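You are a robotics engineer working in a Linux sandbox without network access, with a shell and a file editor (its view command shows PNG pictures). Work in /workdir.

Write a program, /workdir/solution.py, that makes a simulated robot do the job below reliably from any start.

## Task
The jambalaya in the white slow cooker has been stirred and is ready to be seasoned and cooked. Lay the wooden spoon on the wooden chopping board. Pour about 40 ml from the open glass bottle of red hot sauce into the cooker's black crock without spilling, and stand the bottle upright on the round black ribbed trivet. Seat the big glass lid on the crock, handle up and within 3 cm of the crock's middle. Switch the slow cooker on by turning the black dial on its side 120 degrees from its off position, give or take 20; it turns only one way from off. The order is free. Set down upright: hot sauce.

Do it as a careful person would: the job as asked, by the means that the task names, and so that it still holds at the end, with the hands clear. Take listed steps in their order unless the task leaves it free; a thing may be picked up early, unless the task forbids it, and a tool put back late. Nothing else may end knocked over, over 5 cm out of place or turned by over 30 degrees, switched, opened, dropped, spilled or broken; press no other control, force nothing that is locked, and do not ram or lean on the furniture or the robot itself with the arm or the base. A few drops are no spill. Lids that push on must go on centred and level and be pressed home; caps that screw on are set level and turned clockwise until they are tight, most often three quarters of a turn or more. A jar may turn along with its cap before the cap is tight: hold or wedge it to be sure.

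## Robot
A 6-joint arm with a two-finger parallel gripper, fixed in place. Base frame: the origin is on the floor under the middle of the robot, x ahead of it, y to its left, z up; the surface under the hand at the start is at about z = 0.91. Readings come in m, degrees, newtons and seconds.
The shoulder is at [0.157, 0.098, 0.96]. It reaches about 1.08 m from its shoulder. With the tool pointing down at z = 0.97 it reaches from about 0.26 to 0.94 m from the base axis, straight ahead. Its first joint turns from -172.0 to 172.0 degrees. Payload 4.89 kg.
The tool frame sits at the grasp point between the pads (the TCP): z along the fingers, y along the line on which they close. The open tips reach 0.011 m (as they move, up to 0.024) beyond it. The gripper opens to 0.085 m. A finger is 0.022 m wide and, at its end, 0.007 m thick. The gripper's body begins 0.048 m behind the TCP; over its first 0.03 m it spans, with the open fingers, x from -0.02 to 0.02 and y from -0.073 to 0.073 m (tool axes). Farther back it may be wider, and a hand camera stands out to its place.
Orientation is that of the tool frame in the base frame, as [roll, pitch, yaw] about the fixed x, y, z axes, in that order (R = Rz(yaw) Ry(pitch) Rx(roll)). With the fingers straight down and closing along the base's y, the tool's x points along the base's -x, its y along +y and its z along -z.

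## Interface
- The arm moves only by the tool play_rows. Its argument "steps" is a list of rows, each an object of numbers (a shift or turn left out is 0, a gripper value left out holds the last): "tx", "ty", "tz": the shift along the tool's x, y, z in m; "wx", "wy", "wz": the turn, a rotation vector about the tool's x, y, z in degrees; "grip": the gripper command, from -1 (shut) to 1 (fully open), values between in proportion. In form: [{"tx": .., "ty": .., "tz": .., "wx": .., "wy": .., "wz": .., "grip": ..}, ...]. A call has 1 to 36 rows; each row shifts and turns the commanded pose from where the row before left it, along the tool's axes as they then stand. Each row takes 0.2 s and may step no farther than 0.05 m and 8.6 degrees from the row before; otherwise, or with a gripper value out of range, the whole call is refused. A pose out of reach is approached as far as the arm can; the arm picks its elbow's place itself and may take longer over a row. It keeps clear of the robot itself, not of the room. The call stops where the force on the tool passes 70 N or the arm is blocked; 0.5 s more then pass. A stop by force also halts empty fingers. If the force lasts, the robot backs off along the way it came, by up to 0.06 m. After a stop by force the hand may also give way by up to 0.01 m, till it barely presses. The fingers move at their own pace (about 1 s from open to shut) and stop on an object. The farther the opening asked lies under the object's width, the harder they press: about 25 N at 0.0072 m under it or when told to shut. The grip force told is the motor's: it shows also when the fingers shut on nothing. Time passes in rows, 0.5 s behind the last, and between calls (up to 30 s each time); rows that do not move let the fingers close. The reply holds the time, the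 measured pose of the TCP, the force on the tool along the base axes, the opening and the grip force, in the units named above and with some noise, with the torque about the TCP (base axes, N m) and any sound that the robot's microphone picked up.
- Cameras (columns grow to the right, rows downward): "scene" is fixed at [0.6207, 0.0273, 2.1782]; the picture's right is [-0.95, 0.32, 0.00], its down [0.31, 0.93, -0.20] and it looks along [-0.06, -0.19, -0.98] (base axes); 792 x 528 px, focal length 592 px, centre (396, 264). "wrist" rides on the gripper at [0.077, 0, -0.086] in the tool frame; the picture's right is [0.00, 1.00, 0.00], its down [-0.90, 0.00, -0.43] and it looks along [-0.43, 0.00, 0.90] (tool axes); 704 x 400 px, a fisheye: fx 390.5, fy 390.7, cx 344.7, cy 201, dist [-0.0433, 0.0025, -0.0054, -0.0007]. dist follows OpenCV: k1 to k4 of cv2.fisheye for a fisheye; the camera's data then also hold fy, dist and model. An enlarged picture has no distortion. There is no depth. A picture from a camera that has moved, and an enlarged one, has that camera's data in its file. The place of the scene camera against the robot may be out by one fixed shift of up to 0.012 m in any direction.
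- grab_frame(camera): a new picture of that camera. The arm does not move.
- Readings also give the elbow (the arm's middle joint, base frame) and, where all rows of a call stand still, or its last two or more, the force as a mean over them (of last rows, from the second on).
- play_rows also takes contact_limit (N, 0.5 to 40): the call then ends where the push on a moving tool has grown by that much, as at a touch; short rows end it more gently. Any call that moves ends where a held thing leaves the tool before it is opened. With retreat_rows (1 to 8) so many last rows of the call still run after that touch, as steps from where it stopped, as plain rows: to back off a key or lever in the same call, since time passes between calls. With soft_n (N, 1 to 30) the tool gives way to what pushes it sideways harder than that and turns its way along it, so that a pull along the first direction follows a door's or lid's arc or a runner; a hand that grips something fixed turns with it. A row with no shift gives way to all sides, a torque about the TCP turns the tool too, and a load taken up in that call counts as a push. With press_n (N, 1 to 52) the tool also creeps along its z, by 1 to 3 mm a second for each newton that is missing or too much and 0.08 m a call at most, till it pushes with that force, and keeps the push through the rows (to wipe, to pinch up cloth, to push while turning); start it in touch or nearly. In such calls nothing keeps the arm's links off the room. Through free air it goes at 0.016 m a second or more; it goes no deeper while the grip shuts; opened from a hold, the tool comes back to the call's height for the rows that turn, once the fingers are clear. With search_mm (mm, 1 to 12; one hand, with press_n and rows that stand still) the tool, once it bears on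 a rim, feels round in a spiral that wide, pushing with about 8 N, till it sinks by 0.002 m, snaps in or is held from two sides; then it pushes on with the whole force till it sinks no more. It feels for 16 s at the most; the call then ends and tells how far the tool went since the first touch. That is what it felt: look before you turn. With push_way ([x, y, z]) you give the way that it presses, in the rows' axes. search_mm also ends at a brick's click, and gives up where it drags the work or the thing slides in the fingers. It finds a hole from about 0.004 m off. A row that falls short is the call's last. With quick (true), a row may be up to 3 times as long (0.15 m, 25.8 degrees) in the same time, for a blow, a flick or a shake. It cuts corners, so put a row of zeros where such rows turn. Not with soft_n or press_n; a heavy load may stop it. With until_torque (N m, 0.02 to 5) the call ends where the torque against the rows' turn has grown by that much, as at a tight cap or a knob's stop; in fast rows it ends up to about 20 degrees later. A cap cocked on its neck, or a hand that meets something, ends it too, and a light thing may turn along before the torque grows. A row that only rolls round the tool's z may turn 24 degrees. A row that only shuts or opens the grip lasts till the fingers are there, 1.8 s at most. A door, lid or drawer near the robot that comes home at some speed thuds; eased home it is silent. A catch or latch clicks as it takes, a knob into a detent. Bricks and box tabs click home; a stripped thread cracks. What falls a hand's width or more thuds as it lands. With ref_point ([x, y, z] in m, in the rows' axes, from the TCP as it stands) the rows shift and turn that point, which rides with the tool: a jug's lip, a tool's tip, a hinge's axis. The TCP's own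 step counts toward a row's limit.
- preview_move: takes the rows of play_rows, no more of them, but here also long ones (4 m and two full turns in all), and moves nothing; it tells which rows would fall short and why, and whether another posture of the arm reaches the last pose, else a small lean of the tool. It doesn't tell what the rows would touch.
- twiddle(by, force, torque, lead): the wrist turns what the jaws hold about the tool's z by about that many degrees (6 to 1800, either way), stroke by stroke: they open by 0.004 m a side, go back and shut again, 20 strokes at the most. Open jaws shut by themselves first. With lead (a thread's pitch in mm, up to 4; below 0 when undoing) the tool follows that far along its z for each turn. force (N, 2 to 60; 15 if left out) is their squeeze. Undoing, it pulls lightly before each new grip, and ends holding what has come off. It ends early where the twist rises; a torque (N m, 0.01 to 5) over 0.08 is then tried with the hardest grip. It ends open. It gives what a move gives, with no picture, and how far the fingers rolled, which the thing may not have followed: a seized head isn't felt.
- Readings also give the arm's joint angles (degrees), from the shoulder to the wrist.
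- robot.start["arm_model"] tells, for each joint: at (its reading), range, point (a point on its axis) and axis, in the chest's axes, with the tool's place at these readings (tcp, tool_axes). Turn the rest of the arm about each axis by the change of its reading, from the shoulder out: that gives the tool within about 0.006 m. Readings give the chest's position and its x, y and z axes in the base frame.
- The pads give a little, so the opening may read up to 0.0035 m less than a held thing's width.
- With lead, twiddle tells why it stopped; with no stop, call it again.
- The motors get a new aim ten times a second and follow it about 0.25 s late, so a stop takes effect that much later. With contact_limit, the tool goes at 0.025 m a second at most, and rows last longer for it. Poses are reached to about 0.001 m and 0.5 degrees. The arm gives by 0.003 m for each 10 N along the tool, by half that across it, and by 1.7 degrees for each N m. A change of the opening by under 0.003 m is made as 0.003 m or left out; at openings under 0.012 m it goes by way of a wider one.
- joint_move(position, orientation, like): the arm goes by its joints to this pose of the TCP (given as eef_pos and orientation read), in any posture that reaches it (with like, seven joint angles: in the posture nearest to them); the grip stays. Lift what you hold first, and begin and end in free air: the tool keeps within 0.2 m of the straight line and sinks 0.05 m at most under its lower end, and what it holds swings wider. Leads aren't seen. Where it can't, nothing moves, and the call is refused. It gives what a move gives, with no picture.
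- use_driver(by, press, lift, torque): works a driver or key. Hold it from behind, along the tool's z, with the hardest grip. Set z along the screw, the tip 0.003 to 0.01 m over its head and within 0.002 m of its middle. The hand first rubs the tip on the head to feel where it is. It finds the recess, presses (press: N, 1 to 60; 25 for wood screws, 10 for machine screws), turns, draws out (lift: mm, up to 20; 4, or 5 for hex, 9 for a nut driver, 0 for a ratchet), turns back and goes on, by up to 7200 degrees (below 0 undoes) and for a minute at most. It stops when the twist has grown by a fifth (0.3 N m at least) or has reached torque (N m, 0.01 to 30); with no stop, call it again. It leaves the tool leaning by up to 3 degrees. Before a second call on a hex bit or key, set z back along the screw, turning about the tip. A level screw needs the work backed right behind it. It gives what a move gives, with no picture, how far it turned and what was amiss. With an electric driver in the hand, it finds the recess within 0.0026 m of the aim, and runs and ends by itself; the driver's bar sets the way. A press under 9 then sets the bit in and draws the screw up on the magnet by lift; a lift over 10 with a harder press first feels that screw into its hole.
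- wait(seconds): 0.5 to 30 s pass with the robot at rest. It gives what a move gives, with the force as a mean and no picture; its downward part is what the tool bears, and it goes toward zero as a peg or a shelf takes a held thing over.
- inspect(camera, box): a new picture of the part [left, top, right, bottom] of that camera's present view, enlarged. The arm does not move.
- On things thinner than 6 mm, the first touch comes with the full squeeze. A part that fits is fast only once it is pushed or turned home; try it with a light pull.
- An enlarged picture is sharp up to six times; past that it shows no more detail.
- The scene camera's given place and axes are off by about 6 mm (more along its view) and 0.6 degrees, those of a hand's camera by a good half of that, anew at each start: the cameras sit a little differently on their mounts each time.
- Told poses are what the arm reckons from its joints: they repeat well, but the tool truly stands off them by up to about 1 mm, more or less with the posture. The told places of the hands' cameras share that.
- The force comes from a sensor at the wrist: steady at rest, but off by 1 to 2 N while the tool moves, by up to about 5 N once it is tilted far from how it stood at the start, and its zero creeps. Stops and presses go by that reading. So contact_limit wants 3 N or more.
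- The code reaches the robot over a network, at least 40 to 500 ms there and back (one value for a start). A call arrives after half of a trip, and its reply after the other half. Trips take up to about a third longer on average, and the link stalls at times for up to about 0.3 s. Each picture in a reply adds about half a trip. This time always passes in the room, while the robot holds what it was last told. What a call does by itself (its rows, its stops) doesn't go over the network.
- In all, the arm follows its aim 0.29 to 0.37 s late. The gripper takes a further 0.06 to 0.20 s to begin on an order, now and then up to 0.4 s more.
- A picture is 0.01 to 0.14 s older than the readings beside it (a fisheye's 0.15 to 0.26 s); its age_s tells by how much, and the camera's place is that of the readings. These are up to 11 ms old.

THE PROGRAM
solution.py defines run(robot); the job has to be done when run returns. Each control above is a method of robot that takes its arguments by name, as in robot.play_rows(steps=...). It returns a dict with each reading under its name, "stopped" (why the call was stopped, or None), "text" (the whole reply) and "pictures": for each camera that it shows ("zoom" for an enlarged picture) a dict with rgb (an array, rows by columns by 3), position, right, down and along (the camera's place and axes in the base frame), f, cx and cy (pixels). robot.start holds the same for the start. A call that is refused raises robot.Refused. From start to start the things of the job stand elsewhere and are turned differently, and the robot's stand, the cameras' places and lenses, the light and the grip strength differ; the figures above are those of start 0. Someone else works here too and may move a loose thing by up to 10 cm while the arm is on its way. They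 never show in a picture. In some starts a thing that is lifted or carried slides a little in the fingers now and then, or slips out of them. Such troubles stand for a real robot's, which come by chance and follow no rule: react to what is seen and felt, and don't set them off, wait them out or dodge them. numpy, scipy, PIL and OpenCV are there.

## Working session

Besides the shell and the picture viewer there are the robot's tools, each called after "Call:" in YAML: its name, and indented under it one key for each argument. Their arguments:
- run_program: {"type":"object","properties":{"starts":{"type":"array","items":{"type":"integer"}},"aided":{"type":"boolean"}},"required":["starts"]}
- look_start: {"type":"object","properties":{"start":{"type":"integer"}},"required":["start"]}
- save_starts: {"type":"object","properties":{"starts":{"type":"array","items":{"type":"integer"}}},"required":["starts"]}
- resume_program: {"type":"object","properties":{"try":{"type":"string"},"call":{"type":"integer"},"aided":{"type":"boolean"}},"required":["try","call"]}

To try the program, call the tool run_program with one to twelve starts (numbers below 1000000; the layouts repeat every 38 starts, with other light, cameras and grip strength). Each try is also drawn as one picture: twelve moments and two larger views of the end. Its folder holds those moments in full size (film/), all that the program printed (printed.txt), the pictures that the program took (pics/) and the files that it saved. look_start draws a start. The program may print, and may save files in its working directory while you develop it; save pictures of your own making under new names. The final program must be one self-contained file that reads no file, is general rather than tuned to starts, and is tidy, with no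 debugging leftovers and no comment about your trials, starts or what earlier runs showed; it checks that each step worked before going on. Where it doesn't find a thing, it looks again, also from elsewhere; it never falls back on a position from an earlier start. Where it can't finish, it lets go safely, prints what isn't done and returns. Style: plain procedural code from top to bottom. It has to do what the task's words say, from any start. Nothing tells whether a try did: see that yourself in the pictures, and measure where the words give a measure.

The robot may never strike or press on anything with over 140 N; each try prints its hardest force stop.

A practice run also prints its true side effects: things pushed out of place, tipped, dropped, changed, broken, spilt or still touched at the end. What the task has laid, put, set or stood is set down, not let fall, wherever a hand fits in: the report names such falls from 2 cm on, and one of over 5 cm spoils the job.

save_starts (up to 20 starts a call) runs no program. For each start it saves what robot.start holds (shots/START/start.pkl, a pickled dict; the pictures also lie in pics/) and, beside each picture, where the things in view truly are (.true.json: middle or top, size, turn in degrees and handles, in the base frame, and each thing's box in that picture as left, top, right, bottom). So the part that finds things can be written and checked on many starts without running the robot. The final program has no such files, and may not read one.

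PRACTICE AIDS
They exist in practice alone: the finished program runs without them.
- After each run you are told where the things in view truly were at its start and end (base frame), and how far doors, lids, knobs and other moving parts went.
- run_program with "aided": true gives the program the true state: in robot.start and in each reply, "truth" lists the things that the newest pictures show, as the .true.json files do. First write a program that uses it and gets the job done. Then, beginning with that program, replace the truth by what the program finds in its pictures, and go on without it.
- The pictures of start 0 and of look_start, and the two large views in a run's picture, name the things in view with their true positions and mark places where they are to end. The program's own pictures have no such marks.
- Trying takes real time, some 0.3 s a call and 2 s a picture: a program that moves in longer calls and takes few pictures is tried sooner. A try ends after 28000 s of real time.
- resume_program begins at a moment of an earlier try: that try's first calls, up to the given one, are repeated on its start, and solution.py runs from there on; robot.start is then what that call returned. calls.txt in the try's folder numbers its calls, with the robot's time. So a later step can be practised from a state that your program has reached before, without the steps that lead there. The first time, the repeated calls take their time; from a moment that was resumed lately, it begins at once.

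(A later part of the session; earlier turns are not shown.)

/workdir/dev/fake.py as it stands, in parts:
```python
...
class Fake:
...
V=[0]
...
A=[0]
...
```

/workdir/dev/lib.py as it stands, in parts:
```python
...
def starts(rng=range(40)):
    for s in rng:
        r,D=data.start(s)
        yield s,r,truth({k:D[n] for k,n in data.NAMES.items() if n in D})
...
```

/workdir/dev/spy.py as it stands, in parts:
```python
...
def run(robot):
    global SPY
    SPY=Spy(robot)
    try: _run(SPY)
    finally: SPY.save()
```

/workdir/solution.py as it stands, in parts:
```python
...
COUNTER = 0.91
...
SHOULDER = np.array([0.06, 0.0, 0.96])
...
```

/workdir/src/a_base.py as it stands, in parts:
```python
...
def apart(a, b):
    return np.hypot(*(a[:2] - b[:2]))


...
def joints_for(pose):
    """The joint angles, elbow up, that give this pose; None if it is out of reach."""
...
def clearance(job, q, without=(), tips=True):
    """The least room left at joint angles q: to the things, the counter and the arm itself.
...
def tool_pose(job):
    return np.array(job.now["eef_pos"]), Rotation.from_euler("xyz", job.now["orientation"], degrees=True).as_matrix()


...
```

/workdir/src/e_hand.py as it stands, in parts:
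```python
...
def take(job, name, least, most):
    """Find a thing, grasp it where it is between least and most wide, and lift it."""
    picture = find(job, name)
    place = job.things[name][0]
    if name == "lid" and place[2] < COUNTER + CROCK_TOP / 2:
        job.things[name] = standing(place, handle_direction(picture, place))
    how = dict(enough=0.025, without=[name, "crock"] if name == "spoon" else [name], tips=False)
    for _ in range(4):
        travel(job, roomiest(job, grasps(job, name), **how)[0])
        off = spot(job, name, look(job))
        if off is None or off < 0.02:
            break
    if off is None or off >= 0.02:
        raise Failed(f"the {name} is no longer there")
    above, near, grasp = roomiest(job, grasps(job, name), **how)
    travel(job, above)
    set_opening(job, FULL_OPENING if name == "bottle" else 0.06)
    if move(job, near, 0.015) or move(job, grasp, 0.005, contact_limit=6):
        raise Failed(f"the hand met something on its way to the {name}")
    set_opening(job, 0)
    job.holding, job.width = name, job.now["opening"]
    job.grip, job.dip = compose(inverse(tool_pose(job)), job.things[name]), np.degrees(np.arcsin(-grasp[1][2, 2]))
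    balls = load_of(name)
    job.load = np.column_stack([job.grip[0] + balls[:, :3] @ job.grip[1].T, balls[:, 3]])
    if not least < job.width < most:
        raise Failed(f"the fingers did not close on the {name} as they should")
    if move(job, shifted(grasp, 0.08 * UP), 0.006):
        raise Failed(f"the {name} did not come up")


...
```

```bash
cd /workdir && python - <<'E'
p='src/e_hand.py'; s=open(p).read()
s=s.replace("np.degrees(np.arcsin(-grasp[1][2, 2]))","np.degrees(np.arccos(-grasp[1][2, 0]))")
open(p,'w').write(s)
E
cd dev; cat > t_fail.py <<'E'
import sys
import fake
from fake import *
_travel=lib.travel
def tr(job,goal):
    f=sys._getframe(1); n=[]
    while f and f.f_code.co_name!='run': n.append(f.f_code.co_name+(':'+f.f_locals['name'] if isinstance(f.f_locals.get('name'),str) else '')); f=f.f_back
    s=tool_pose(job); q=joints_for(goal)
    job.robot.minroom=(9,''); r0=job.robot.rows
    try: _travel(job,goal); res='ok'
    except Failed as e: res='FAIL'; raise
    finally: print('  %-44s'%'<'.join(n),job.holding,res,'r %.2f z %.2f'%(apart(goal[0],SHOULDER),goal[0][2]-COUNTER),q.round(),'room %.3f'%clearance(job,q),'way %.3f'%job.robot.minroom[0],job.robot.rows-r0)
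lib.travel=tr
for s,r,T in starts([int(x) for x in sys.argv[1:]]):
    print(s,{k:v[0][:2] for k,v in T.items()}); fake.CUR=T; V[0]=120; A[0]=0; run(Fake(r,T))
E
python t_fail.py 1 3 22 35 | cut -c1-200
```

```text
1 {'crock': array([ 0.75, -0.25]), 'spoon': array([ 0.73, -0.25]), 'board': array([ 0.45, -0.64]), 'bottle': array([ 0.445, -0.39 ]), 'trivet': array([ 0.401, -0.196]), 'lid': array([0.391, 0.131])}
  find:crock<lay_spoon                         None ok r 0.60 z 0.42 [-34.  11.  53.  76.  87. -14.] room 0.097 way 9.000 17
  find:spoon<take:spoon<lay_spoon              None ok r 0.60 z 0.42 [-34.  11.  53.  76.  87. -14.] room 0.097 way 0.097 1
  take:spoon<lay_spoon                         None ok r 0.64 z 0.36 [-33.  23.  43.  66.  90. -18.] room 0.103 way 0.103 3
  take:spoon<lay_spoon                         None ok r 0.64 z 0.36 [-33.  23.  43.  66.  90. -18.] room 0.103 way 0.103 1
  find:board<lay_spoon                         spoon ok r 0.67 z 0.30 [-93.  26.  48.  73.  90. -35.] room 0.057 way 0.047 40
  put:spoon<lay_spoon                          spoon ok r 0.73 z 0.09 [-68.  34.  67. 101.  90.  25.] room 0.027 way 0.027 32
  find:spoon<lies_on:spoon<lay_spoon           None ok r 0.66 z 0.25 [-71.  20.  64.  86.  89. -12.] room 0.093 way 0.093 5
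  find:bottle<take:bottle<season               None ok r 0.38 z 0.26 [-73. -33. 117. 104.  80. -26.] room 0.086 way 0.048 12
  take:bottle<season                           None ok r 0.50 z 0.12 [ -98.    3.  113.   82.   37. -130.] room 0.044 way 0.044 19
  take:bottle<season                           None ok r 0.50 z 0.12 [ -98.    3.  113.   82.   37. -130.] room 0.044 way 0.044 1
  find:crock<pour<season                       bottle ok r 0.61 z 0.41 [-62.   2.  73.  97.  70. -38.] room 0.052 way 0.052 14
  pour<season                                  bottle ok r 0.72 z 0.39 [-48.  18.  64.  86.  30. -86.] room 0.060 way 0.052 20
  find:trivet<season                           bottle FAIL r 0.32 z 0.21 [-127.  -41.  123.   77.   60.  -98.] room 0.053 way 9.000 0
there is no clear way for the arm
  put_back                                     bottle ok r 0.55 z 0.16 [ -84.    1.  114.  101.   31. -107.] room 0.064 way 0.044 27
  find:bottle<lies_on:bottle<season            None ok r 0.43 z 0.26 [-92. -18. 104.  88.  68. -86.] room 0.041 way 0.041 7
  find:bottle<take:bottle<season               None ok r 0.43 z 0.26 [-92. -18. 104.  88.  68. -86.] room 0.041 way 0.041 1
  take:bottle<season                           None ok r 0.50 z 0.12 [ -98.    3.  113.   82.   37. -130.] room 0.044 way 0.044 7
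  take:bottle<season                           None ok r 0.50 z 0.12 [ -98.    3.  113.   82.   37. -130.] room 0.044 way 0.044 1
  find:trivet<season                           bottle ok r 0.49 z 0.21 [ -94.   -4.  100.   87.   61. -107.] room 0.058 way 0.058 13
  put:bottle<season                            bottle ok r 0.39 z 0.16 [ -85.  -20.  126.   70.   38. -133.] room 0.045 way 0.045 17
  find:bottle<lies_on:bottle<season            None ok r 0.24 z 0.28 [-113.  -52.  112.   55.   68. -104.] room 0.048 way 0.012 21
  find:lid<take:lid<cover                      None ok r 0.20 z 0.24 [-11. -66. 125.  82.  85. -11.] room 0.098 way 0.048 15
  take:lid<cover                               None ok r 0.32 z 0.18 [  2. -40. 131. 111.  92.   5.] room 0.078 way 0.078 5
  take:lid<cover                               None ok r 0.32 z 0.18 [  2. -40. 131. 111.  92.   5.] room 0.078 way 0.078 1
  find:crock<cover                             lid ok r 0.60 z 0.39 [-60.   5.  67.  88.  77. -38.] room 0.060 way 0.060 44
  put:lid<cover                                lid ok r 0.73 z 0.31 [-32.  22.  59. 101.  86. -11.] room 0.044 way 0.044 18
  find:crock<lies_on:lid<cover                 None ok r 0.60 z 0.42 [-34.  11.  53.  76.  87. -14.] room 0.097 way 0.073 5
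  find:crock<find_dial<switch_on               None ok r 0.60 z 0.42 [-34.  11.  53.  76.  87. -14.] room 0.097 way 0.097 1
  find_dial<switch_on                          None ok r 0.62 z 0.21 [ -4.  14.  82. 105. 113.  69.] room 0.100 way 0.097 13
  read_dial<switch_on                          None ok r 0.76 z 0.12 [  1.  55.  35.  60. 145. 125.] room 0.027 way 0.027 9
  read_dial<switch_on                          None ok r 0.76 z 0.12 [  1.  55.  35.  60. 145. 125.] room 0.027 way 0.016 6
  switch_on                                    None ok r 0.60 z 0.42 [-34.  11.  53.  76.  87. -14.] room 0.097 way 0.027 24
Done, with 40 ml poured.
3 {'crock': array([ 0.75, -0.2 ]), 'spoon': array([ 0.73, -0.2 ]), 'board': array([ 0.45, -0.59]), 'bottle': array([ 0.321, -0.354]), 'trivet': array([ 0.4  , -0.191]), 'lid': array([0.419, 0.298])}
  find:crock<lay_spoon                         None ok r 0.58 z 0.42 [-31.   9.  56.  77.  87. -14.] room 0.091 way 9.000 11
  find:spoon<take:spoon<lay_spoon              None ok r 0.58 z 0.42 [-31.   9.  56.  77.  87. -14.] room 0.091 way 0.091 1
  take:spoon<lay_spoon                         None ok r 0.62 z 0.36 [-29.  20.  47.  67.  90. -14.] room 0.117 way 0.106 3
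  take:spoon<lay_spoon                         None ok r 0.62 z 0.36 [-29.  20.  47.  67.  90. -14.] room 0.117 way 0.117 1
  find:board<lay_spoon                         spoon ok r 0.64 z 0.30 [-93.  19.  57.  76.  90. -37.] room 0.036 way 0.036 41
  put:spoon<lay_spoon                          spoon ok r 0.69 z 0.09 [-67.  28.  76. 104.  90.  26.] room 0.027 way 0.027 33
  find:spoon<lies_on:spoon<lay_spoon           None ok r 0.61 z 0.25 [-69.  13.  73.  88.  89. -13.] room 0.076 way 0.076 6
  find:bottle<take:bottle<season               None ok r 0.27 z 0.26 [-103.  -54.  121.   82.   73.  -47.] room 0.085 way 0.049 13
  take:bottle<season                           None ok r 0.48 z 0.12 [-100.   20.   88.   53.   61. -161.] room 0.039 way 0.039 33
  take:bottle<season                           None ok r 0.48 z 0.12 [-100.   20.   88.   53.   61. -161.] room 0.039 way 0.039 1
  find:crock<pour<season                       bottle ok r 0.60 z 0.41 [-59.  -0.  74.  97.  70. -39.] room 0.051 way 0.042 33
  pour<season                                  bottle ok r 0.70 z 0.39 [-45.  16.  67.  85.  30. -87.] room 0.060 way 0.051 20
  find:trivet<season                           bottle FAIL r 0.32 z 0.21 [-127.  -42.  123.   76.   60.  -99.] room 0.055 way 9.000 0
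there is no clear way for the arm
  put_back                                     bottle ok r 0.44 z 0.16 [ -92.    9.   97.   54.   55. -156.] room 0.060 way 0.053 35
  find:bottle<lies_on:bottle<season            None ok r 0.29 z 0.26 [-118.  -46.  116.   73.   68.  -84.] room 0.042 way 0.016 23
  find:bottle<take:bottle<season               None ok r 0.29 z 0.26 [-118.  -46.  116.   73.   68.  -84.] room 0.042 way 0.042 1
  take:bottle<season                           None ok r 0.48 z 0.12 [-100.   20.   88.   53.   61. -161.] room 0.039 way 0.016 23
  take:bottle<season                           None ok r 0.48 z 0.12 [-100.   20.   88.   53.   61. -161.] room 0.039 way 0.039 1
  find:trivet<season                           bottle ok r 0.49 z 0.21 [ -94.   -5.  100.   87.   61. -107.] room 0.059 way 0.056 13
  put:bottle<season                            bottle ok r 0.39 z 0.16 [ -85.  -20.  126.   69.   39. -134.] room 0.045 way 0.045 17
  find:bottle<lies_on:bottle<season            None ok r 0.24 z 0.28 [-114.  -52.  112.   53.   68. -106.] room 0.050 way 0.011 21
  find:lid<take:lid<cover                      None ok r 0.30 z 0.24 [ -2. -49. 124.  92.  75. -39.] room 0.111 way 0.044 16
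  take:lid<cover                               None ok r 0.46 z 0.18 [   8.   -6.  104.   90.   72. -114.] room 0.071 way 0.071 16
  take:lid<cover                               None ok r 0.46 z 0.18 [   8.   -6.  104.   90.   72. -114.] room 0.071 way 0.071 1
  find:crock<cover                             lid ok r 0.59 z 0.39 [-57.   3.  69.  88.  77. -39.] room 0.059 way 0.059 50
  put:lid<cover                                lid ok r 0.72 z 0.31 [-28.  19.  63. 101.  86. -11.] room 0.044 way 0.044 18
  find:crock<lies_on:lid<cover                 None ok r 0.58 z 0.42 [-31.   9.  56.  77.  87. -14.] room 0.091 way 0.073 5
  find:crock<find_dial<switch_on               None ok r 0.58 z 0.42 [-31.   9.  56.  77.  87. -14.] room 0.091 way 0.091 1
  find_dial<switch_on                          None ok r 0.61 z 0.21 [ -0.  12.  85. 105. 113.  69.] room 0.100 way 0.091 13
  read_dial<switch_on                          None ok r 0.76 z 0.12 [  4.  58.  27.  52. 143. 130.] room 0.029 way 0.029 16
  read_dial<switch_on                          None ok r 0.76 z 0.12 [  4.  58.  27.  52. 143. 130.] room 0.029 way 0.015 6
  switch_on                                    None ok r 0.58 z 0.42 [-31.   9.  56.  77.  87. -14.] room 0.091 way 0.029 25
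Done, with 40 ml poured.
22 {'crock': array([0.672, 0.389]), 'spoon': array([0.657, 0.375]), 'board': array([ 0.735, -0.099]), 'bottle': array([0.547, 0.067]), 'trivet': array([0.32 , 0.239]), 'lid': array([0.112, 0.474])}
  find:crock<lay_spoon                         None ok r 0.59 z 0.42 [ 18.  10.  55.  76.  87. -14.] room 0.122 way 9.000 15
  find:spoon<take:spoon<lay_spoon              None ok r 0.59 z 0.42 [ 18.  10.  55.  76.  87. -14.] room 0.122 way 0.122 1
  take:spoon<lay_spoon                         None ok r 0.63 z 0.36 [ 20.  21.  46.  67.  90. -10.] room 0.112 way 0.112 3
  take:spoon<lay_spoon                         None ok r 0.63 z 0.36 [ 20.  21.  46.  67.  90. -10.] room 0.112 way 0.112 1
  find:board<lay_spoon                         spoon ok r 0.61 z 0.30 [-47.  16.  62.  77.  90. -38.] room 0.104 way 0.047 42
  put:spoon<lay_spoon                          spoon ok r 0.67 z 0.09 [-19.  25.  81. 106.  90.  29.] room 0.027 way 0.027 35
  find:spoon<lies_on:spoon<lay_spoon           None ok r 0.59 z 0.25 [-22.  10.  77.  89.  89. -13.] room 0.101 way 0.101 6
  find:bottle<take:bottle<season               None ok r 0.32 z 0.26 [-28. -43. 120.  95.  77. -34.] room 0.108 way 0.075 12
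  take:bottle<season                           None ok r 0.44 z 0.12 [ -51.   -3.  118.   75.   41. -138.] room 0.077 way 0.077 19
  take:bottle<season                           None ok r 0.44 z 0.12 [ -51.   -3.  118.   75.   41. -138.] room 0.077 way 0.077 1
  find:crock<pour<season                       bottle ok r 0.60 z 0.41 [-10.   1.  74.  97.  70. -39.] room 0.081 way 0.071 14
  pour<season                                  bottle ok r 0.71 z 0.39 [  4.  17.  66.  86.  30. -87.] room 0.060 way 0.060 20
  find:trivet<season                           bottle ok r 0.29 z 0.21 [ -66.  -44.  122.   68.   62. -111.] room 0.091 way 0.060 38
  put:bottle<season                            bottle ok r 0.35 z 0.16 [ -19.  -25.  128.   60.   43. -141.] room 0.045 way 0.045 34
  find:bottle<lies_on:bottle<season            None ok r 0.20 z 0.28 [  8. -63. 119.  77.  85. -13.] room 0.069 way 0.034 22
  find:lid<take:lid<cover                      None FAIL r 0.36 z 0.24 [ 91. -27. 116. 105. 106.  45.] room 0.075 way 9.000 0
there is no clear way for the arm
  find:lid<take:lid<cover                      None ok r 0.42 z 0.24 [  31.  -13.  102.   79.   69. -114.] room 0.063 way 0.029 20
  take:lid<cover                               None ok r 0.47 z 0.18 [ 82.  -4. 105. 104. 110.  81.] room 0.068 way 0.055 28
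  take:lid<cover                               None ok r 0.47 z 0.18 [ 82.  -4. 105. 104. 110.  81.] room 0.068 way 0.068 1
  find:crock<cover                             lid ok r 0.45 z 0.39 [ 13. -14.  83.  80.  73. -58.] room 0.058 way 0.045 48
  put:lid<cover                                lid ok r 0.73 z 0.31 [ 20.  20.  61. 101.  86. -11.] room 0.044 way 0.044 17
  find:crock<lies_on:lid<cover                 None ok r 0.63 z 0.42 [  8.  20.  39.  65.  79. -64.] room 0.092 way 0.063 7
  find:crock<find_dial<switch_on               None ok r 0.59 z 0.42 [ 18.  10.  55.  76.  87. -14.] room 0.122 way 0.100 6
  find_dial<switch_on                          None ok r 0.62 z 0.21 [ 48.  13.  84. 105. 113.  69.] room 0.100 way 0.100 13
  read_dial<switch_on                          None ok r 0.77 z 0.12 [ 52.  59.  26.  54. 144. 139.] room 0.025 way 0.025 17
  read_dial<switch_on                          None ok r 0.77 z 0.12 [ 52.  59.  26.  54. 144. 139.] room 0.025 way 0.011 5
  switch_on                                    None ok r 0.59 z 0.42 [ 18.  10.  55.  76.  87. -14.] room 0.122 way 0.025 26
Done, with 40 ml poured.
35 {'crock': array([ 0.75, -0.3 ]), 'spoon': array([ 0.73, -0.3 ]), 'board': array([ 0.45, -0.69]), 'bottle': array([ 0.447, -0.39 ]), 'trivet': array([ 0.368, -0.251]), 'lid': array([0.436, 0.037])}
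  find:crock<lay_spoon                         None ok r 0.62 z 0.42 [-37.  14.  49.  75.  87. -13.] room 0.106 way 9.000 13
  find:spoon<take:spoon<lay_spoon              None ok r 0.62 z 0.42 [-37.  14.  49.  75.  87. -13.] room 0.106 way 0.106 1
  take:spoon<lay_spoon                         None ok r 0.66 z 0.36 [-37.  27.  37.  64.  90. -22.] room 0.084 way 0.084 3
  take:spoon<lay_spoon                         None ok r 0.66 z 0.36 [-37.  27.  37.  64.  90. -22.] room 0.084 way 0.084 1
  find:board<lay_spoon                         spoon ok r 0.71 z 0.30 [-93.  34.  35.  69.  90. -33.] room 0.068 way 0.047 39
  put:spoon<lay_spoon                          spoon ok r 0.78 z 0.09 [-70.  40.  56.  97.  90.  23.] room 0.027 way 0.027 31
  find:spoon<lies_on:spoon<lay_spoon           None ok r 0.70 z 0.25 [-72.  26.  55.  84.  90. -11.] room 0.116 way 0.115 5
  find:bottle<take:bottle<season               None ok r 0.38 z 0.26 [-73. -33. 117. 104.  80. -26.] room 0.086 way 0.043 13
  take:bottle<season                           None ok r 0.50 z 0.12 [ -98.    3.  113.   83.   37. -130.] room 0.045 way 0.045 19
  take:bottle<season                           None ok r 0.50 z 0.12 [ -98.    3.  113.   83.   37. -130.] room 0.045 way 0.045 1
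  find:crock<pour<season                       bottle ok r 0.63 z 0.41 [-64.   4.  70.  98.  71. -36.] room 0.055 way 0.055 14
  pour<season                                  bottle ok r 0.73 z 0.39 [-51.  21.  61.  87.  30. -84.] room 0.060 way 0.055 20
  find:trivet<season                           bottle ok r 0.32 z 0.21 [ -8. -40. 130. 116. 105.  27.] room 0.060 way 0.060 38
  put:bottle<season                            bottle ok r 0.40 z 0.16 [ -94.  -19.  126.   70.   38. -133.] room 0.041 way 0.041 49
  find:bottle<lies_on:bottle<season            None ok r 0.24 z 0.28 [-58. -53. 120.  89.  90.   1.] room 0.076 way 0.002 23
  find:lid<take:lid<cover                      None ok r 0.22 z 0.24 [-17. -60. 126.  89.  89.  -3.] room 0.113 way 0.076 9
  take:lid<cover                               None ok r 0.34 z 0.18 [-18. -38. 130. 112.  87.  -9.] room 0.078 way 0.078 5
  take:lid<cover                               None ok r 0.34 z 0.18 [-18. -38. 130. 112.  87.  -9.] room 0.078 way 0.078 1
  find:crock<cover                             lid ok r 0.62 z 0.39 [-62.   8.  64.  88.  78. -37.] room 0.064 way 0.054 39
  put:lid<cover                                lid ok r 0.75 z 0.31 [-35.  24.  55.  99.  86. -11.] room 0.044 way 0.044 18
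  find:crock<lies_on:lid<cover                 None ok r 0.62 z 0.42 [-37.  14.  49.  75.  87. -13.] room 0.106 way 0.073 5
  find:crock<find_dial<switch_on               None ok r 0.62 z 0.42 [-37.  14.  49.  75.  87. -13.] room 0.106 way 0.106 1
  find_dial<switch_on                          None ok r 0.64 z 0.21 [ -8.  16.  80. 104. 113.  68.] room 0.100 way 0.100 13
  read_dial<switch_on                          None ok r 0.77 z 0.12 [ -3.  60.  24.  52. 144. 117.] room 0.031 way 0.031 8
  read_dial<switch_on                          None ok r 0.77 z 0.12 [ -3.  60.  24.  52. 144. 117.] room 0.031 way 0.022 7
  switch_on                                    None ok r 0.62 z 0.42 [-37.  14.  49.  75.  87. -13.] room 0.106 way 0.031 23
Done, with 40 ml poured.
```

```bash
cd /workdir && wc -l src/*.py dev/*.py && cat src/a_base.py
```

```text
   326 src/a_base.py
    66 src/b_cam.py
   183 src/c_shapes.py
    98 src/d_look.py
   112 src/e_hand.py
    92 src/f_pour.py
    99 src/g_dial.py
    80 src/h_steps.py
   136 dev/aided1.py
   131 dev/aided2.py
    33 dev/botsearch.py
    10 dev/data.py
    27 dev/dialsearch.py
    12 dev/e1.py
     9 dev/e2.py
    16 dev/e3.py
    21 dev/e4.py
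    70 dev/fake.py
   103 dev/kin.py
    48 dev/lib.py
    11 dev/mont.py
    13 dev/rect.py
    15 dev/sheet.py
    13 dev/sheet2.py
    13 dev/showlog.py
    75 dev/spy.py
     7 dev/t1.py
    14 dev/t_col.py
    10 dev/t_dial.py
    32 dev/t_dialopt.py
    15 dev/t_fail.py
    20 dev/t_fing.py
     7 dev/t_maps.py
     7 dev/t_r2.py
    20 dev/t_rect.py
    11 dev/t_route.py
    16 dev/t_scene.py
    28 dev/t_vol.py
    11 dev/t_vol2.py
    14 dev/t_wrist.py
    16 dev/tab.py
  2040 total
"""Season and start the slow cooker: spoon onto the board, 40 ml of hot sauce into the crock,
bottle onto the trivet, lid onto the crock, dial to 120 degrees.

Lengths are in metres, angles in degrees, volumes in ml. A pose is a pair (position, rotation).
"""
from itertools import product
from types import SimpleNamespace

import cv2
import numpy as np
from scipy import ndimage
from scipy.spatial.transform import Rotation

DOSE, DIAL_TURN = 40, 120

UP = np.array([0.0, 0.0, 1.0])
COUNTER = 0.91

# The arm and its hand.
SHOULDER = np.array([0.06, 0.0, 0.96])
UPPER_ARM, FOREARM, WRIST_SIDE, WRIST_LINK, HAND = 0.425, 0.392, 0.134, 0.1, 0.242
JOINT_RANGE = np.array([[-170, 170], [-95, 112], [2, 164], [-66, 273], [0, 170], [-175, 175]])
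MAST_FOOT, MAST_HEAD = np.array([-0.09, -0.185, 0.8]), np.array([0.0, -0.185, 1.56])
FULL_OPENING = 0.085
CAMERA_PLACE, CAMERA_PITCH = np.array([0.077, 0.0, -0.086]), 25.5
HAND_BALLS = np.array([[0.08, 0, -0.09, 0.022], [-0.045, 0, -0.095, 0.022], [0, 0, -0.07, 0.03],
                       [0, 0.05, -0.06, 0.024], [0, -0.05, -0.06, 0.024]])
FINGER_BALLS = np.array([[0, 0.04, 0, 0.02], [0, -0.04, 0, 0.02]])

# The things, with heights above the counter.
CROCK_RADIUS, CROCK_TOP, LID_SEAT = 0.135, 0.2, 0.187
COOKER_RADIUS, DIAL_HEIGHT, DIAL_RADIUS = 0.127, 0.068, 0.0225
BOARD_LENGTH, BOARD_WIDTH, BOARD_TOP = 0.37, 0.27, 0.01
TRIVET_RADIUS, TRIVET_TOP = 0.09, 0.018
LID_RADIUS = 0.115
BOTTLE_RADIUS, BOTTLE_HEIGHT = 0.0225, 0.183
BOTTLE_BORE = np.array([[0.004, 0.0205], [0.097, 0.0205], [0.133, 0.008], [BOTTLE_HEIGHT, 0.008]])  # height, radius


class Failed(Exception):
    """A step could not be done."""


# ---------------------------------------------------------------- geometry

def unit(v):
    return np.asarray(v, float) / np.linalg.norm(v)


def heading(angle):
    a = np.radians(angle)
    return np.stack([np.cos(a), np.sin(a), np.zeros_like(a)], -1)


def angle_of(v):
    return np.degrees(np.arctan2(v[1], v[0]))


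def bearing(point):
    """The direction from the arm's first axis to a point."""
    return angle_of(point - SHOULDER)


def wrap(angle, period=360):
    return (angle + period / 2) % period - period / 2


def turn(axis, angle):
    return Rotation.from_rotvec(np.multiply.outer(angle, unit(axis)), degrees=True).as_matrix()


def turn_between(a, b):
    """The rotation vector, in base axes, that takes rotation a to rotation b."""
    return Rotation.from_matrix(b @ a.T).as_rotvec(degrees=True)


def axes(z, x):
    z = unit(z)
    x = unit(x - (x @ z) * z)
    return np.column_stack([x, np.cross(z, x), z])


def pointing(direction, dip):
    """The tool pointing along a compass direction and down by dip, its camera below or behind."""
    return turn(UP, direction) @ turn([0, 1, 0], 90 + dip)


def shifted(pose, shift):
    return pose[0] + shift, pose[1]


def compose(pose, inner):
    return pose[0] + pose[1] @ inner[0], pose[1] @ inner[1]


def inverse(pose):
    return -pose[1].T @ pose[0], pose[1].T


def standing(place, yaw=0.0):
    """The pose of an upright thing."""
    return np.asarray(place, float), turn(UP, yaw)


def apart(a, b):
    return np.hypot(*(a[:2] - b[:2]))


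# ---------------------------------------------------------------- the arm's model

def arm_links(q):
    """The tool's pose at joint angles q, and the points and axes along the arm."""
    a = np.radians(q)
    out, side = heading(q[0]), heading(q[0] + 90)
    wrist_lean = a[1] + a[2] - a[3] + np.pi / 2
    upper, fore, link, across = (np.sin(x) * out + np.cos(x) * UP for x in
                                 (a[1], a[1] + a[2], wrist_lean, wrist_lean + np.pi / 2))
    elbow = SHOULDER + UPPER_ARM * upper
    wrist1 = elbow + FOREARM * fore
    wrist2 = wrist1 + WRIST_SIDE * side
    wrist3 = wrist2 + WRIST_LINK * link
    z = across * np.sin(a[4]) + side * np.cos(a[4])
    x = -link * np.cos(a[5]) - np.cross(z, link) * np.sin(a[5])
    return (wrist3 + HAND * z, axes(z, x)), (elbow, wrist1, wrist2, wrist3, side, link)


def joints_for(pose):
    """The joint angles, elbow up, that give this pose; None if it is out of reach."""
    x, z = pose[1][:, 0], pose[1][:, 2]
    wrist = pose[0] - HAND * z - SHOULDER
    radius = np.hypot(wrist[0], wrist[1])
    if radius <= WRIST_SIDE:
        return None
    q1 = angle_of(wrist) - np.degrees(np.arcsin(WRIST_SIDE / radius))
    out, side = heading(q1), heading(q1 + 90)
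    link = unit(np.cross(z, side))
    far, high = (wrist - WRIST_LINK * link) @ out, (wrist - WRIST_LINK * link)[2]
    bend = (far ** 2 + high ** 2 - UPPER_ARM ** 2 - FOREARM ** 2) / (2 * UPPER_ARM * FOREARM)
    if abs(bend) > 1:
        return None
    q3 = np.arccos(bend)
    q2 = np.arctan2(far, high) - np.arctan2(FOREARM * np.sin(q3), UPPER_ARM + FOREARM * bend)
    q4 = q2 + q3 + np.pi / 2 - np.arctan2(link @ out, link[2])
    q6 = np.arctan2(np.cross(-link, x) @ z, -link @ x)
    q = np.array([q1, *np.degrees([q2, q3, q4, np.arccos(z @ side), q6])])
    q[3] = wrap(q[3] - 104) + 104
    return q


def balls_along(a, b, radius, count=6):
    return np.column_stack([np.linspace(a, b, count), np.full(count, radius)])


def gap_to_rod(balls, a, b, radius):
    along = np.clip((balls[:, :3] - a) @ (b - a) / ((b - a) @ (b - a)), 0, 1)
    return (np.linalg.norm(balls[:, :3] - a - along[:, None] * (b - a), axis=1) - balls[:, 3]).min() - radius


def gap_to_post(balls, place, radius, top):
    beside = np.hypot(*(balls[:, :2] - place[:2]).T) - radius
    above = balls[:, 2] - place[2] - top
    outside = np.hypot(np.maximum(beside, 0), np.maximum(above, 0))
    return (outside + np.minimum(np.maximum(beside, above), 0) - balls[:, 3]).min()


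def obstacles(job, without=()):
    """The known things as upright posts: (place, radius, height)."""
    posts = {"crock": [(0, CROCK_RADIUS, CROCK_TOP), (0.13, 0.045, CROCK_TOP), (-0.13, 0.045, CROCK_TOP)],
             "bottle": [(0, BOTTLE_RADIUS, 0.12), (0, 0.014, BOTTLE_HEIGHT)],
             "lid": [(0, LID_RADIUS, 0.02), (0, 0.035, 0.08)],
             "trivet": [(0, TRIVET_RADIUS, TRIVET_TOP)], "board": [(0, 0.18, BOARD_TOP)]}
    return [(place + along * rotation[:, 0], radius, top) for name, (place, rotation) in job.things.items()
            if name != job.holding and name not in without for along, radius, top in posts.get(name, [])]


def clearance(job, q, without=(), tips=True):
    """The least room left at joint angles q: to the things, the counter and the arm itself.
    Nearness to the end of a joint's range counts too, 3 degrees as 0.01 m.
    With tips False, the fingers and their load are meant to be close to things."""
    if q is None:
        return -1.0
    (tcp, rotation), (elbow, wrist1, wrist2, wrist3, side, link) = arm_links(q)
    z = rotation[:, 2]
    wrist = np.vstack([balls_along(wrist1 - 0.025 * side, wrist2, 0.043),
                       balls_along(wrist2 - 0.025 * link, wrist3, 0.043),
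                       balls_along(wrist3 - 0.025 * z, tcp - 0.11 * z, 0.041)])
    hand = np.vstack([HAND_BALLS, FINGER_BALLS, job.load])
    hand = np.column_stack([tcp + hand[:, :3] @ rotation.T, hand[:, 3]])
    outer = np.vstack([wrist, hand])
    exposed = np.vstack([balls_along(elbow, wrist1, 0.043, 12), wrist, hand if tips else hand[:len(HAND_BALLS)]])
    gaps = [gap_to_rod(outer, SHOULDER + 0.138 * side, elbow + 0.138 * side, 0.06),
            gap_to_rod(outer, SHOULDER - 0.2 * UP, SHOULDER + 0.02 * UP, 0.07),
            gap_to_rod(hand, elbow, wrist1, 0.043), (exposed[:, 2] - exposed[:, 3]).min() - COUNTER,
            gap_to_rod(exposed, MAST_FOOT, MAST_FOOT + 0.8 * UP, 0.035),
            gap_to_rod(exposed, MAST_HEAD - 0.08 * heading(90), MAST_HEAD + 0.08 * heading(90), 0.09),
            min((q - JOINT_RANGE[:, 0]).min(), (JOINT_RANGE[:, 1] - q).min(), q[2] - 12, q[4] - 12) / 300]
    return min(gaps + [gap_to_post(exposed, *post) for post in obstacles(job, without)])


def roomiest(job, options, enough=0.03, least=0.005, **how):
    """Of some options, each a list of poses, the first with enough room, or else the roomiest."""
    best, most = None, least
    for poses in options:
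        room = min(clearance(job, joints_for(pose), **how) for pose in poses)
        if room >= enough:
            return poses
        if room > most:
            best, most = poses, room
    if best is None:
        raise Failed("the arm has no room there")
    return best


# ---------------------------------------------------------------- moving

def tool_pose(job):
    return np.array(job.now["eef_pos"]), Rotation.from_euler("xyz", job.now["orientation"], degrees=True).as_matrix()


def straight(a, b, step=0.025, swing=5.0):
    spin = turn_between(a[1], b[1])
    count = int(np.ceil(max(np.linalg.norm(b[0] - a[0]) / step, np.linalg.norm(spin) / swing, 1)))
    return [(a[0] + (b[0] - a[0]) * s, Rotation.from_rotvec(spin * s, degrees=True).as_matrix() @ a[1])
            for s in np.arange(1, count + 1) / count]


def rows_through(poses):
    """The rows, each in the tool's own axes, that lead from the first pose through the others."""
    fine = poses[:1]
    for pose in poses[1:]:
        fine += straight(fine[-1], pose, 0.049, 8.4)
    steps = ([*a[1].T @ (b[0] - a[0]), *a[1].T @ turn_between(a[1], b[1])] for a, b in zip(fine, fine[1:]))
    return [dict(zip(("tx", "ty", "tz", "wx", "wy", "wz"), map(float, step))) for step in steps]


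def follow(job, poses, **options):
    """Take the tool through poses. Returns why it was stopped on the way, or None."""
    rows = rows_through([tool_pose(job)] + poses)
    for first in range(0, len(rows), 36):
        job.now = job.robot.play_rows(steps=rows[first:first + 36], **options)
        if job.holding and abs(job.now["opening"] - job.width) > 0.003:
            job.width = job.now["opening"]
            raise Failed(f"the {job.holding} slipped")
        stop = job.now["stopped"] or next((str(job.now[key]) for key in job.now if "out of reach" in key), None)
        if stop:
            return stop
    return None


def move(job, pose, step=0.025, swing=5.0, **options):
    return follow(job, straight(tool_pose(job), pose, step, swing), **options)


def pause(job, seconds=0.5):
    job.now = job.robot.wait(seconds=seconds)


def set_opening(job, width):
    grip = float(np.clip(2 * width / FULL_OPENING - 1, -1, 1))
    job.now = job.robot.play_rows(steps=[{"grip": grip}, {}])


def joint_route(stations, step):
    """Joint angles from station to station, in steps no longer than about step at the tool."""
    route = []
    for a, b in zip(stations, stations[1:]):
        poses = [arm_links(q)[0] for q in np.linspace(a, b, 9)]
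        length = 8 * max(max(np.linalg.norm(d[0] - c[0]), np.linalg.norm(turn_between(c[1], d[1])) / 200)
                         for c, d in zip(poses, poses[1:]))
        count = int(np.ceil(max(length, np.abs(b - a).max() / 240, step) / step))
        route += list(np.linspace(a, b, count + 1)[1:])
    return route


def level_route(stations, step):
    """Poses from station to station, swung round the arm's first axis so that a load stays level."""
    route = []
    for a, b in zip(stations, stations[1:]):
        radii = np.array([apart(a[0], SHOULDER), apart(b[0], SHOULDER)])
        sweep = bearing(b[0]) - bearing(a[0])
        own = turn_between(a[1], turn(UP, -sweep) @ b[1])
        length = np.linalg.norm([np.radians(sweep) * radii.max(), radii[1] - radii[0], b[0][2] - a[0][2]])
        count = int(np.ceil(max(length, (np.linalg.norm(own) + abs(sweep)) / 200, step) / step))
        for s in np.arange(1, count + 1) / count:
            place = SHOULDER + heading(bearing(a[0]) + s * sweep) * (radii[0] + s * (radii[1] - radii[0]))
            place[2] = a[0][2] + s * (b[0][2] - a[0][2])
            route.append((place, turn(UP, s * sweep) @ Rotation.from_rotvec(s * own, degrees=True).as_matrix() @ a[1]))
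    return route


def raised(pose, height, inward):
    """The pose brought up to a height and drawn in toward the arm's first axis."""
    radius = apart(pose[0], SHOULDER)
    shift = heading(bearing(pose[0])) * (np.clip(radius, 0.55 - inward, 0.55 + inward) - radius)
    return shifted(pose, shift + UP * max(height - pose[0][2], 0))


def travel(job, goal):
    """Go to a pose through free air, clear of everything known, and high above the counter if it is far."""
    start = tool_pose(job)
    ends = min(clearance(job, joints_for(start)), clearance(job, joints_for(goal)))
    options = [[start, raised(start, height, inward), raised(goal, height, inward), goal]
               for height in COUNTER + np.array([0.27, 0.34, 0.42]) for inward in (0.4, 0.15, 0.05)]
    options.insert(0 if apart(start[0], goal[0]) < 0.15 else len(options), [start, goal])
    best, most = None, min(ends - 0.005, 0.005)
    for stations in options:
        if job.holding:
            poses = level_route(stations, 0.02)
            route = [joints_for(pose) for pose in poses]
        elif all(joints_for(pose) is not None for pose in stations):
            route = joint_route([joints_for(pose) for pose in stations], 0.035)
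            poses = [arm_links(q)[0] for q in route]
        else:
            continue
        if any(q is None for q in route) or np.abs(np.diff([joints_for(start)] + route, axis=0)).max() > 30:
            continue
        room = min(clearance(job, q) for q in route)
        if room > most:
            best, most = poses, room
        if room >= min(ends - 0.002, 0.04):
            break
    if best is None:
        raise Failed("there is no clear way for the arm")
    stop = follow(job, best)
    if stop or np.linalg.norm(tool_pose(job)[0] - goal[0]) > 0.02:
        raise Failed(f"the arm did not get through ({stop})")
```

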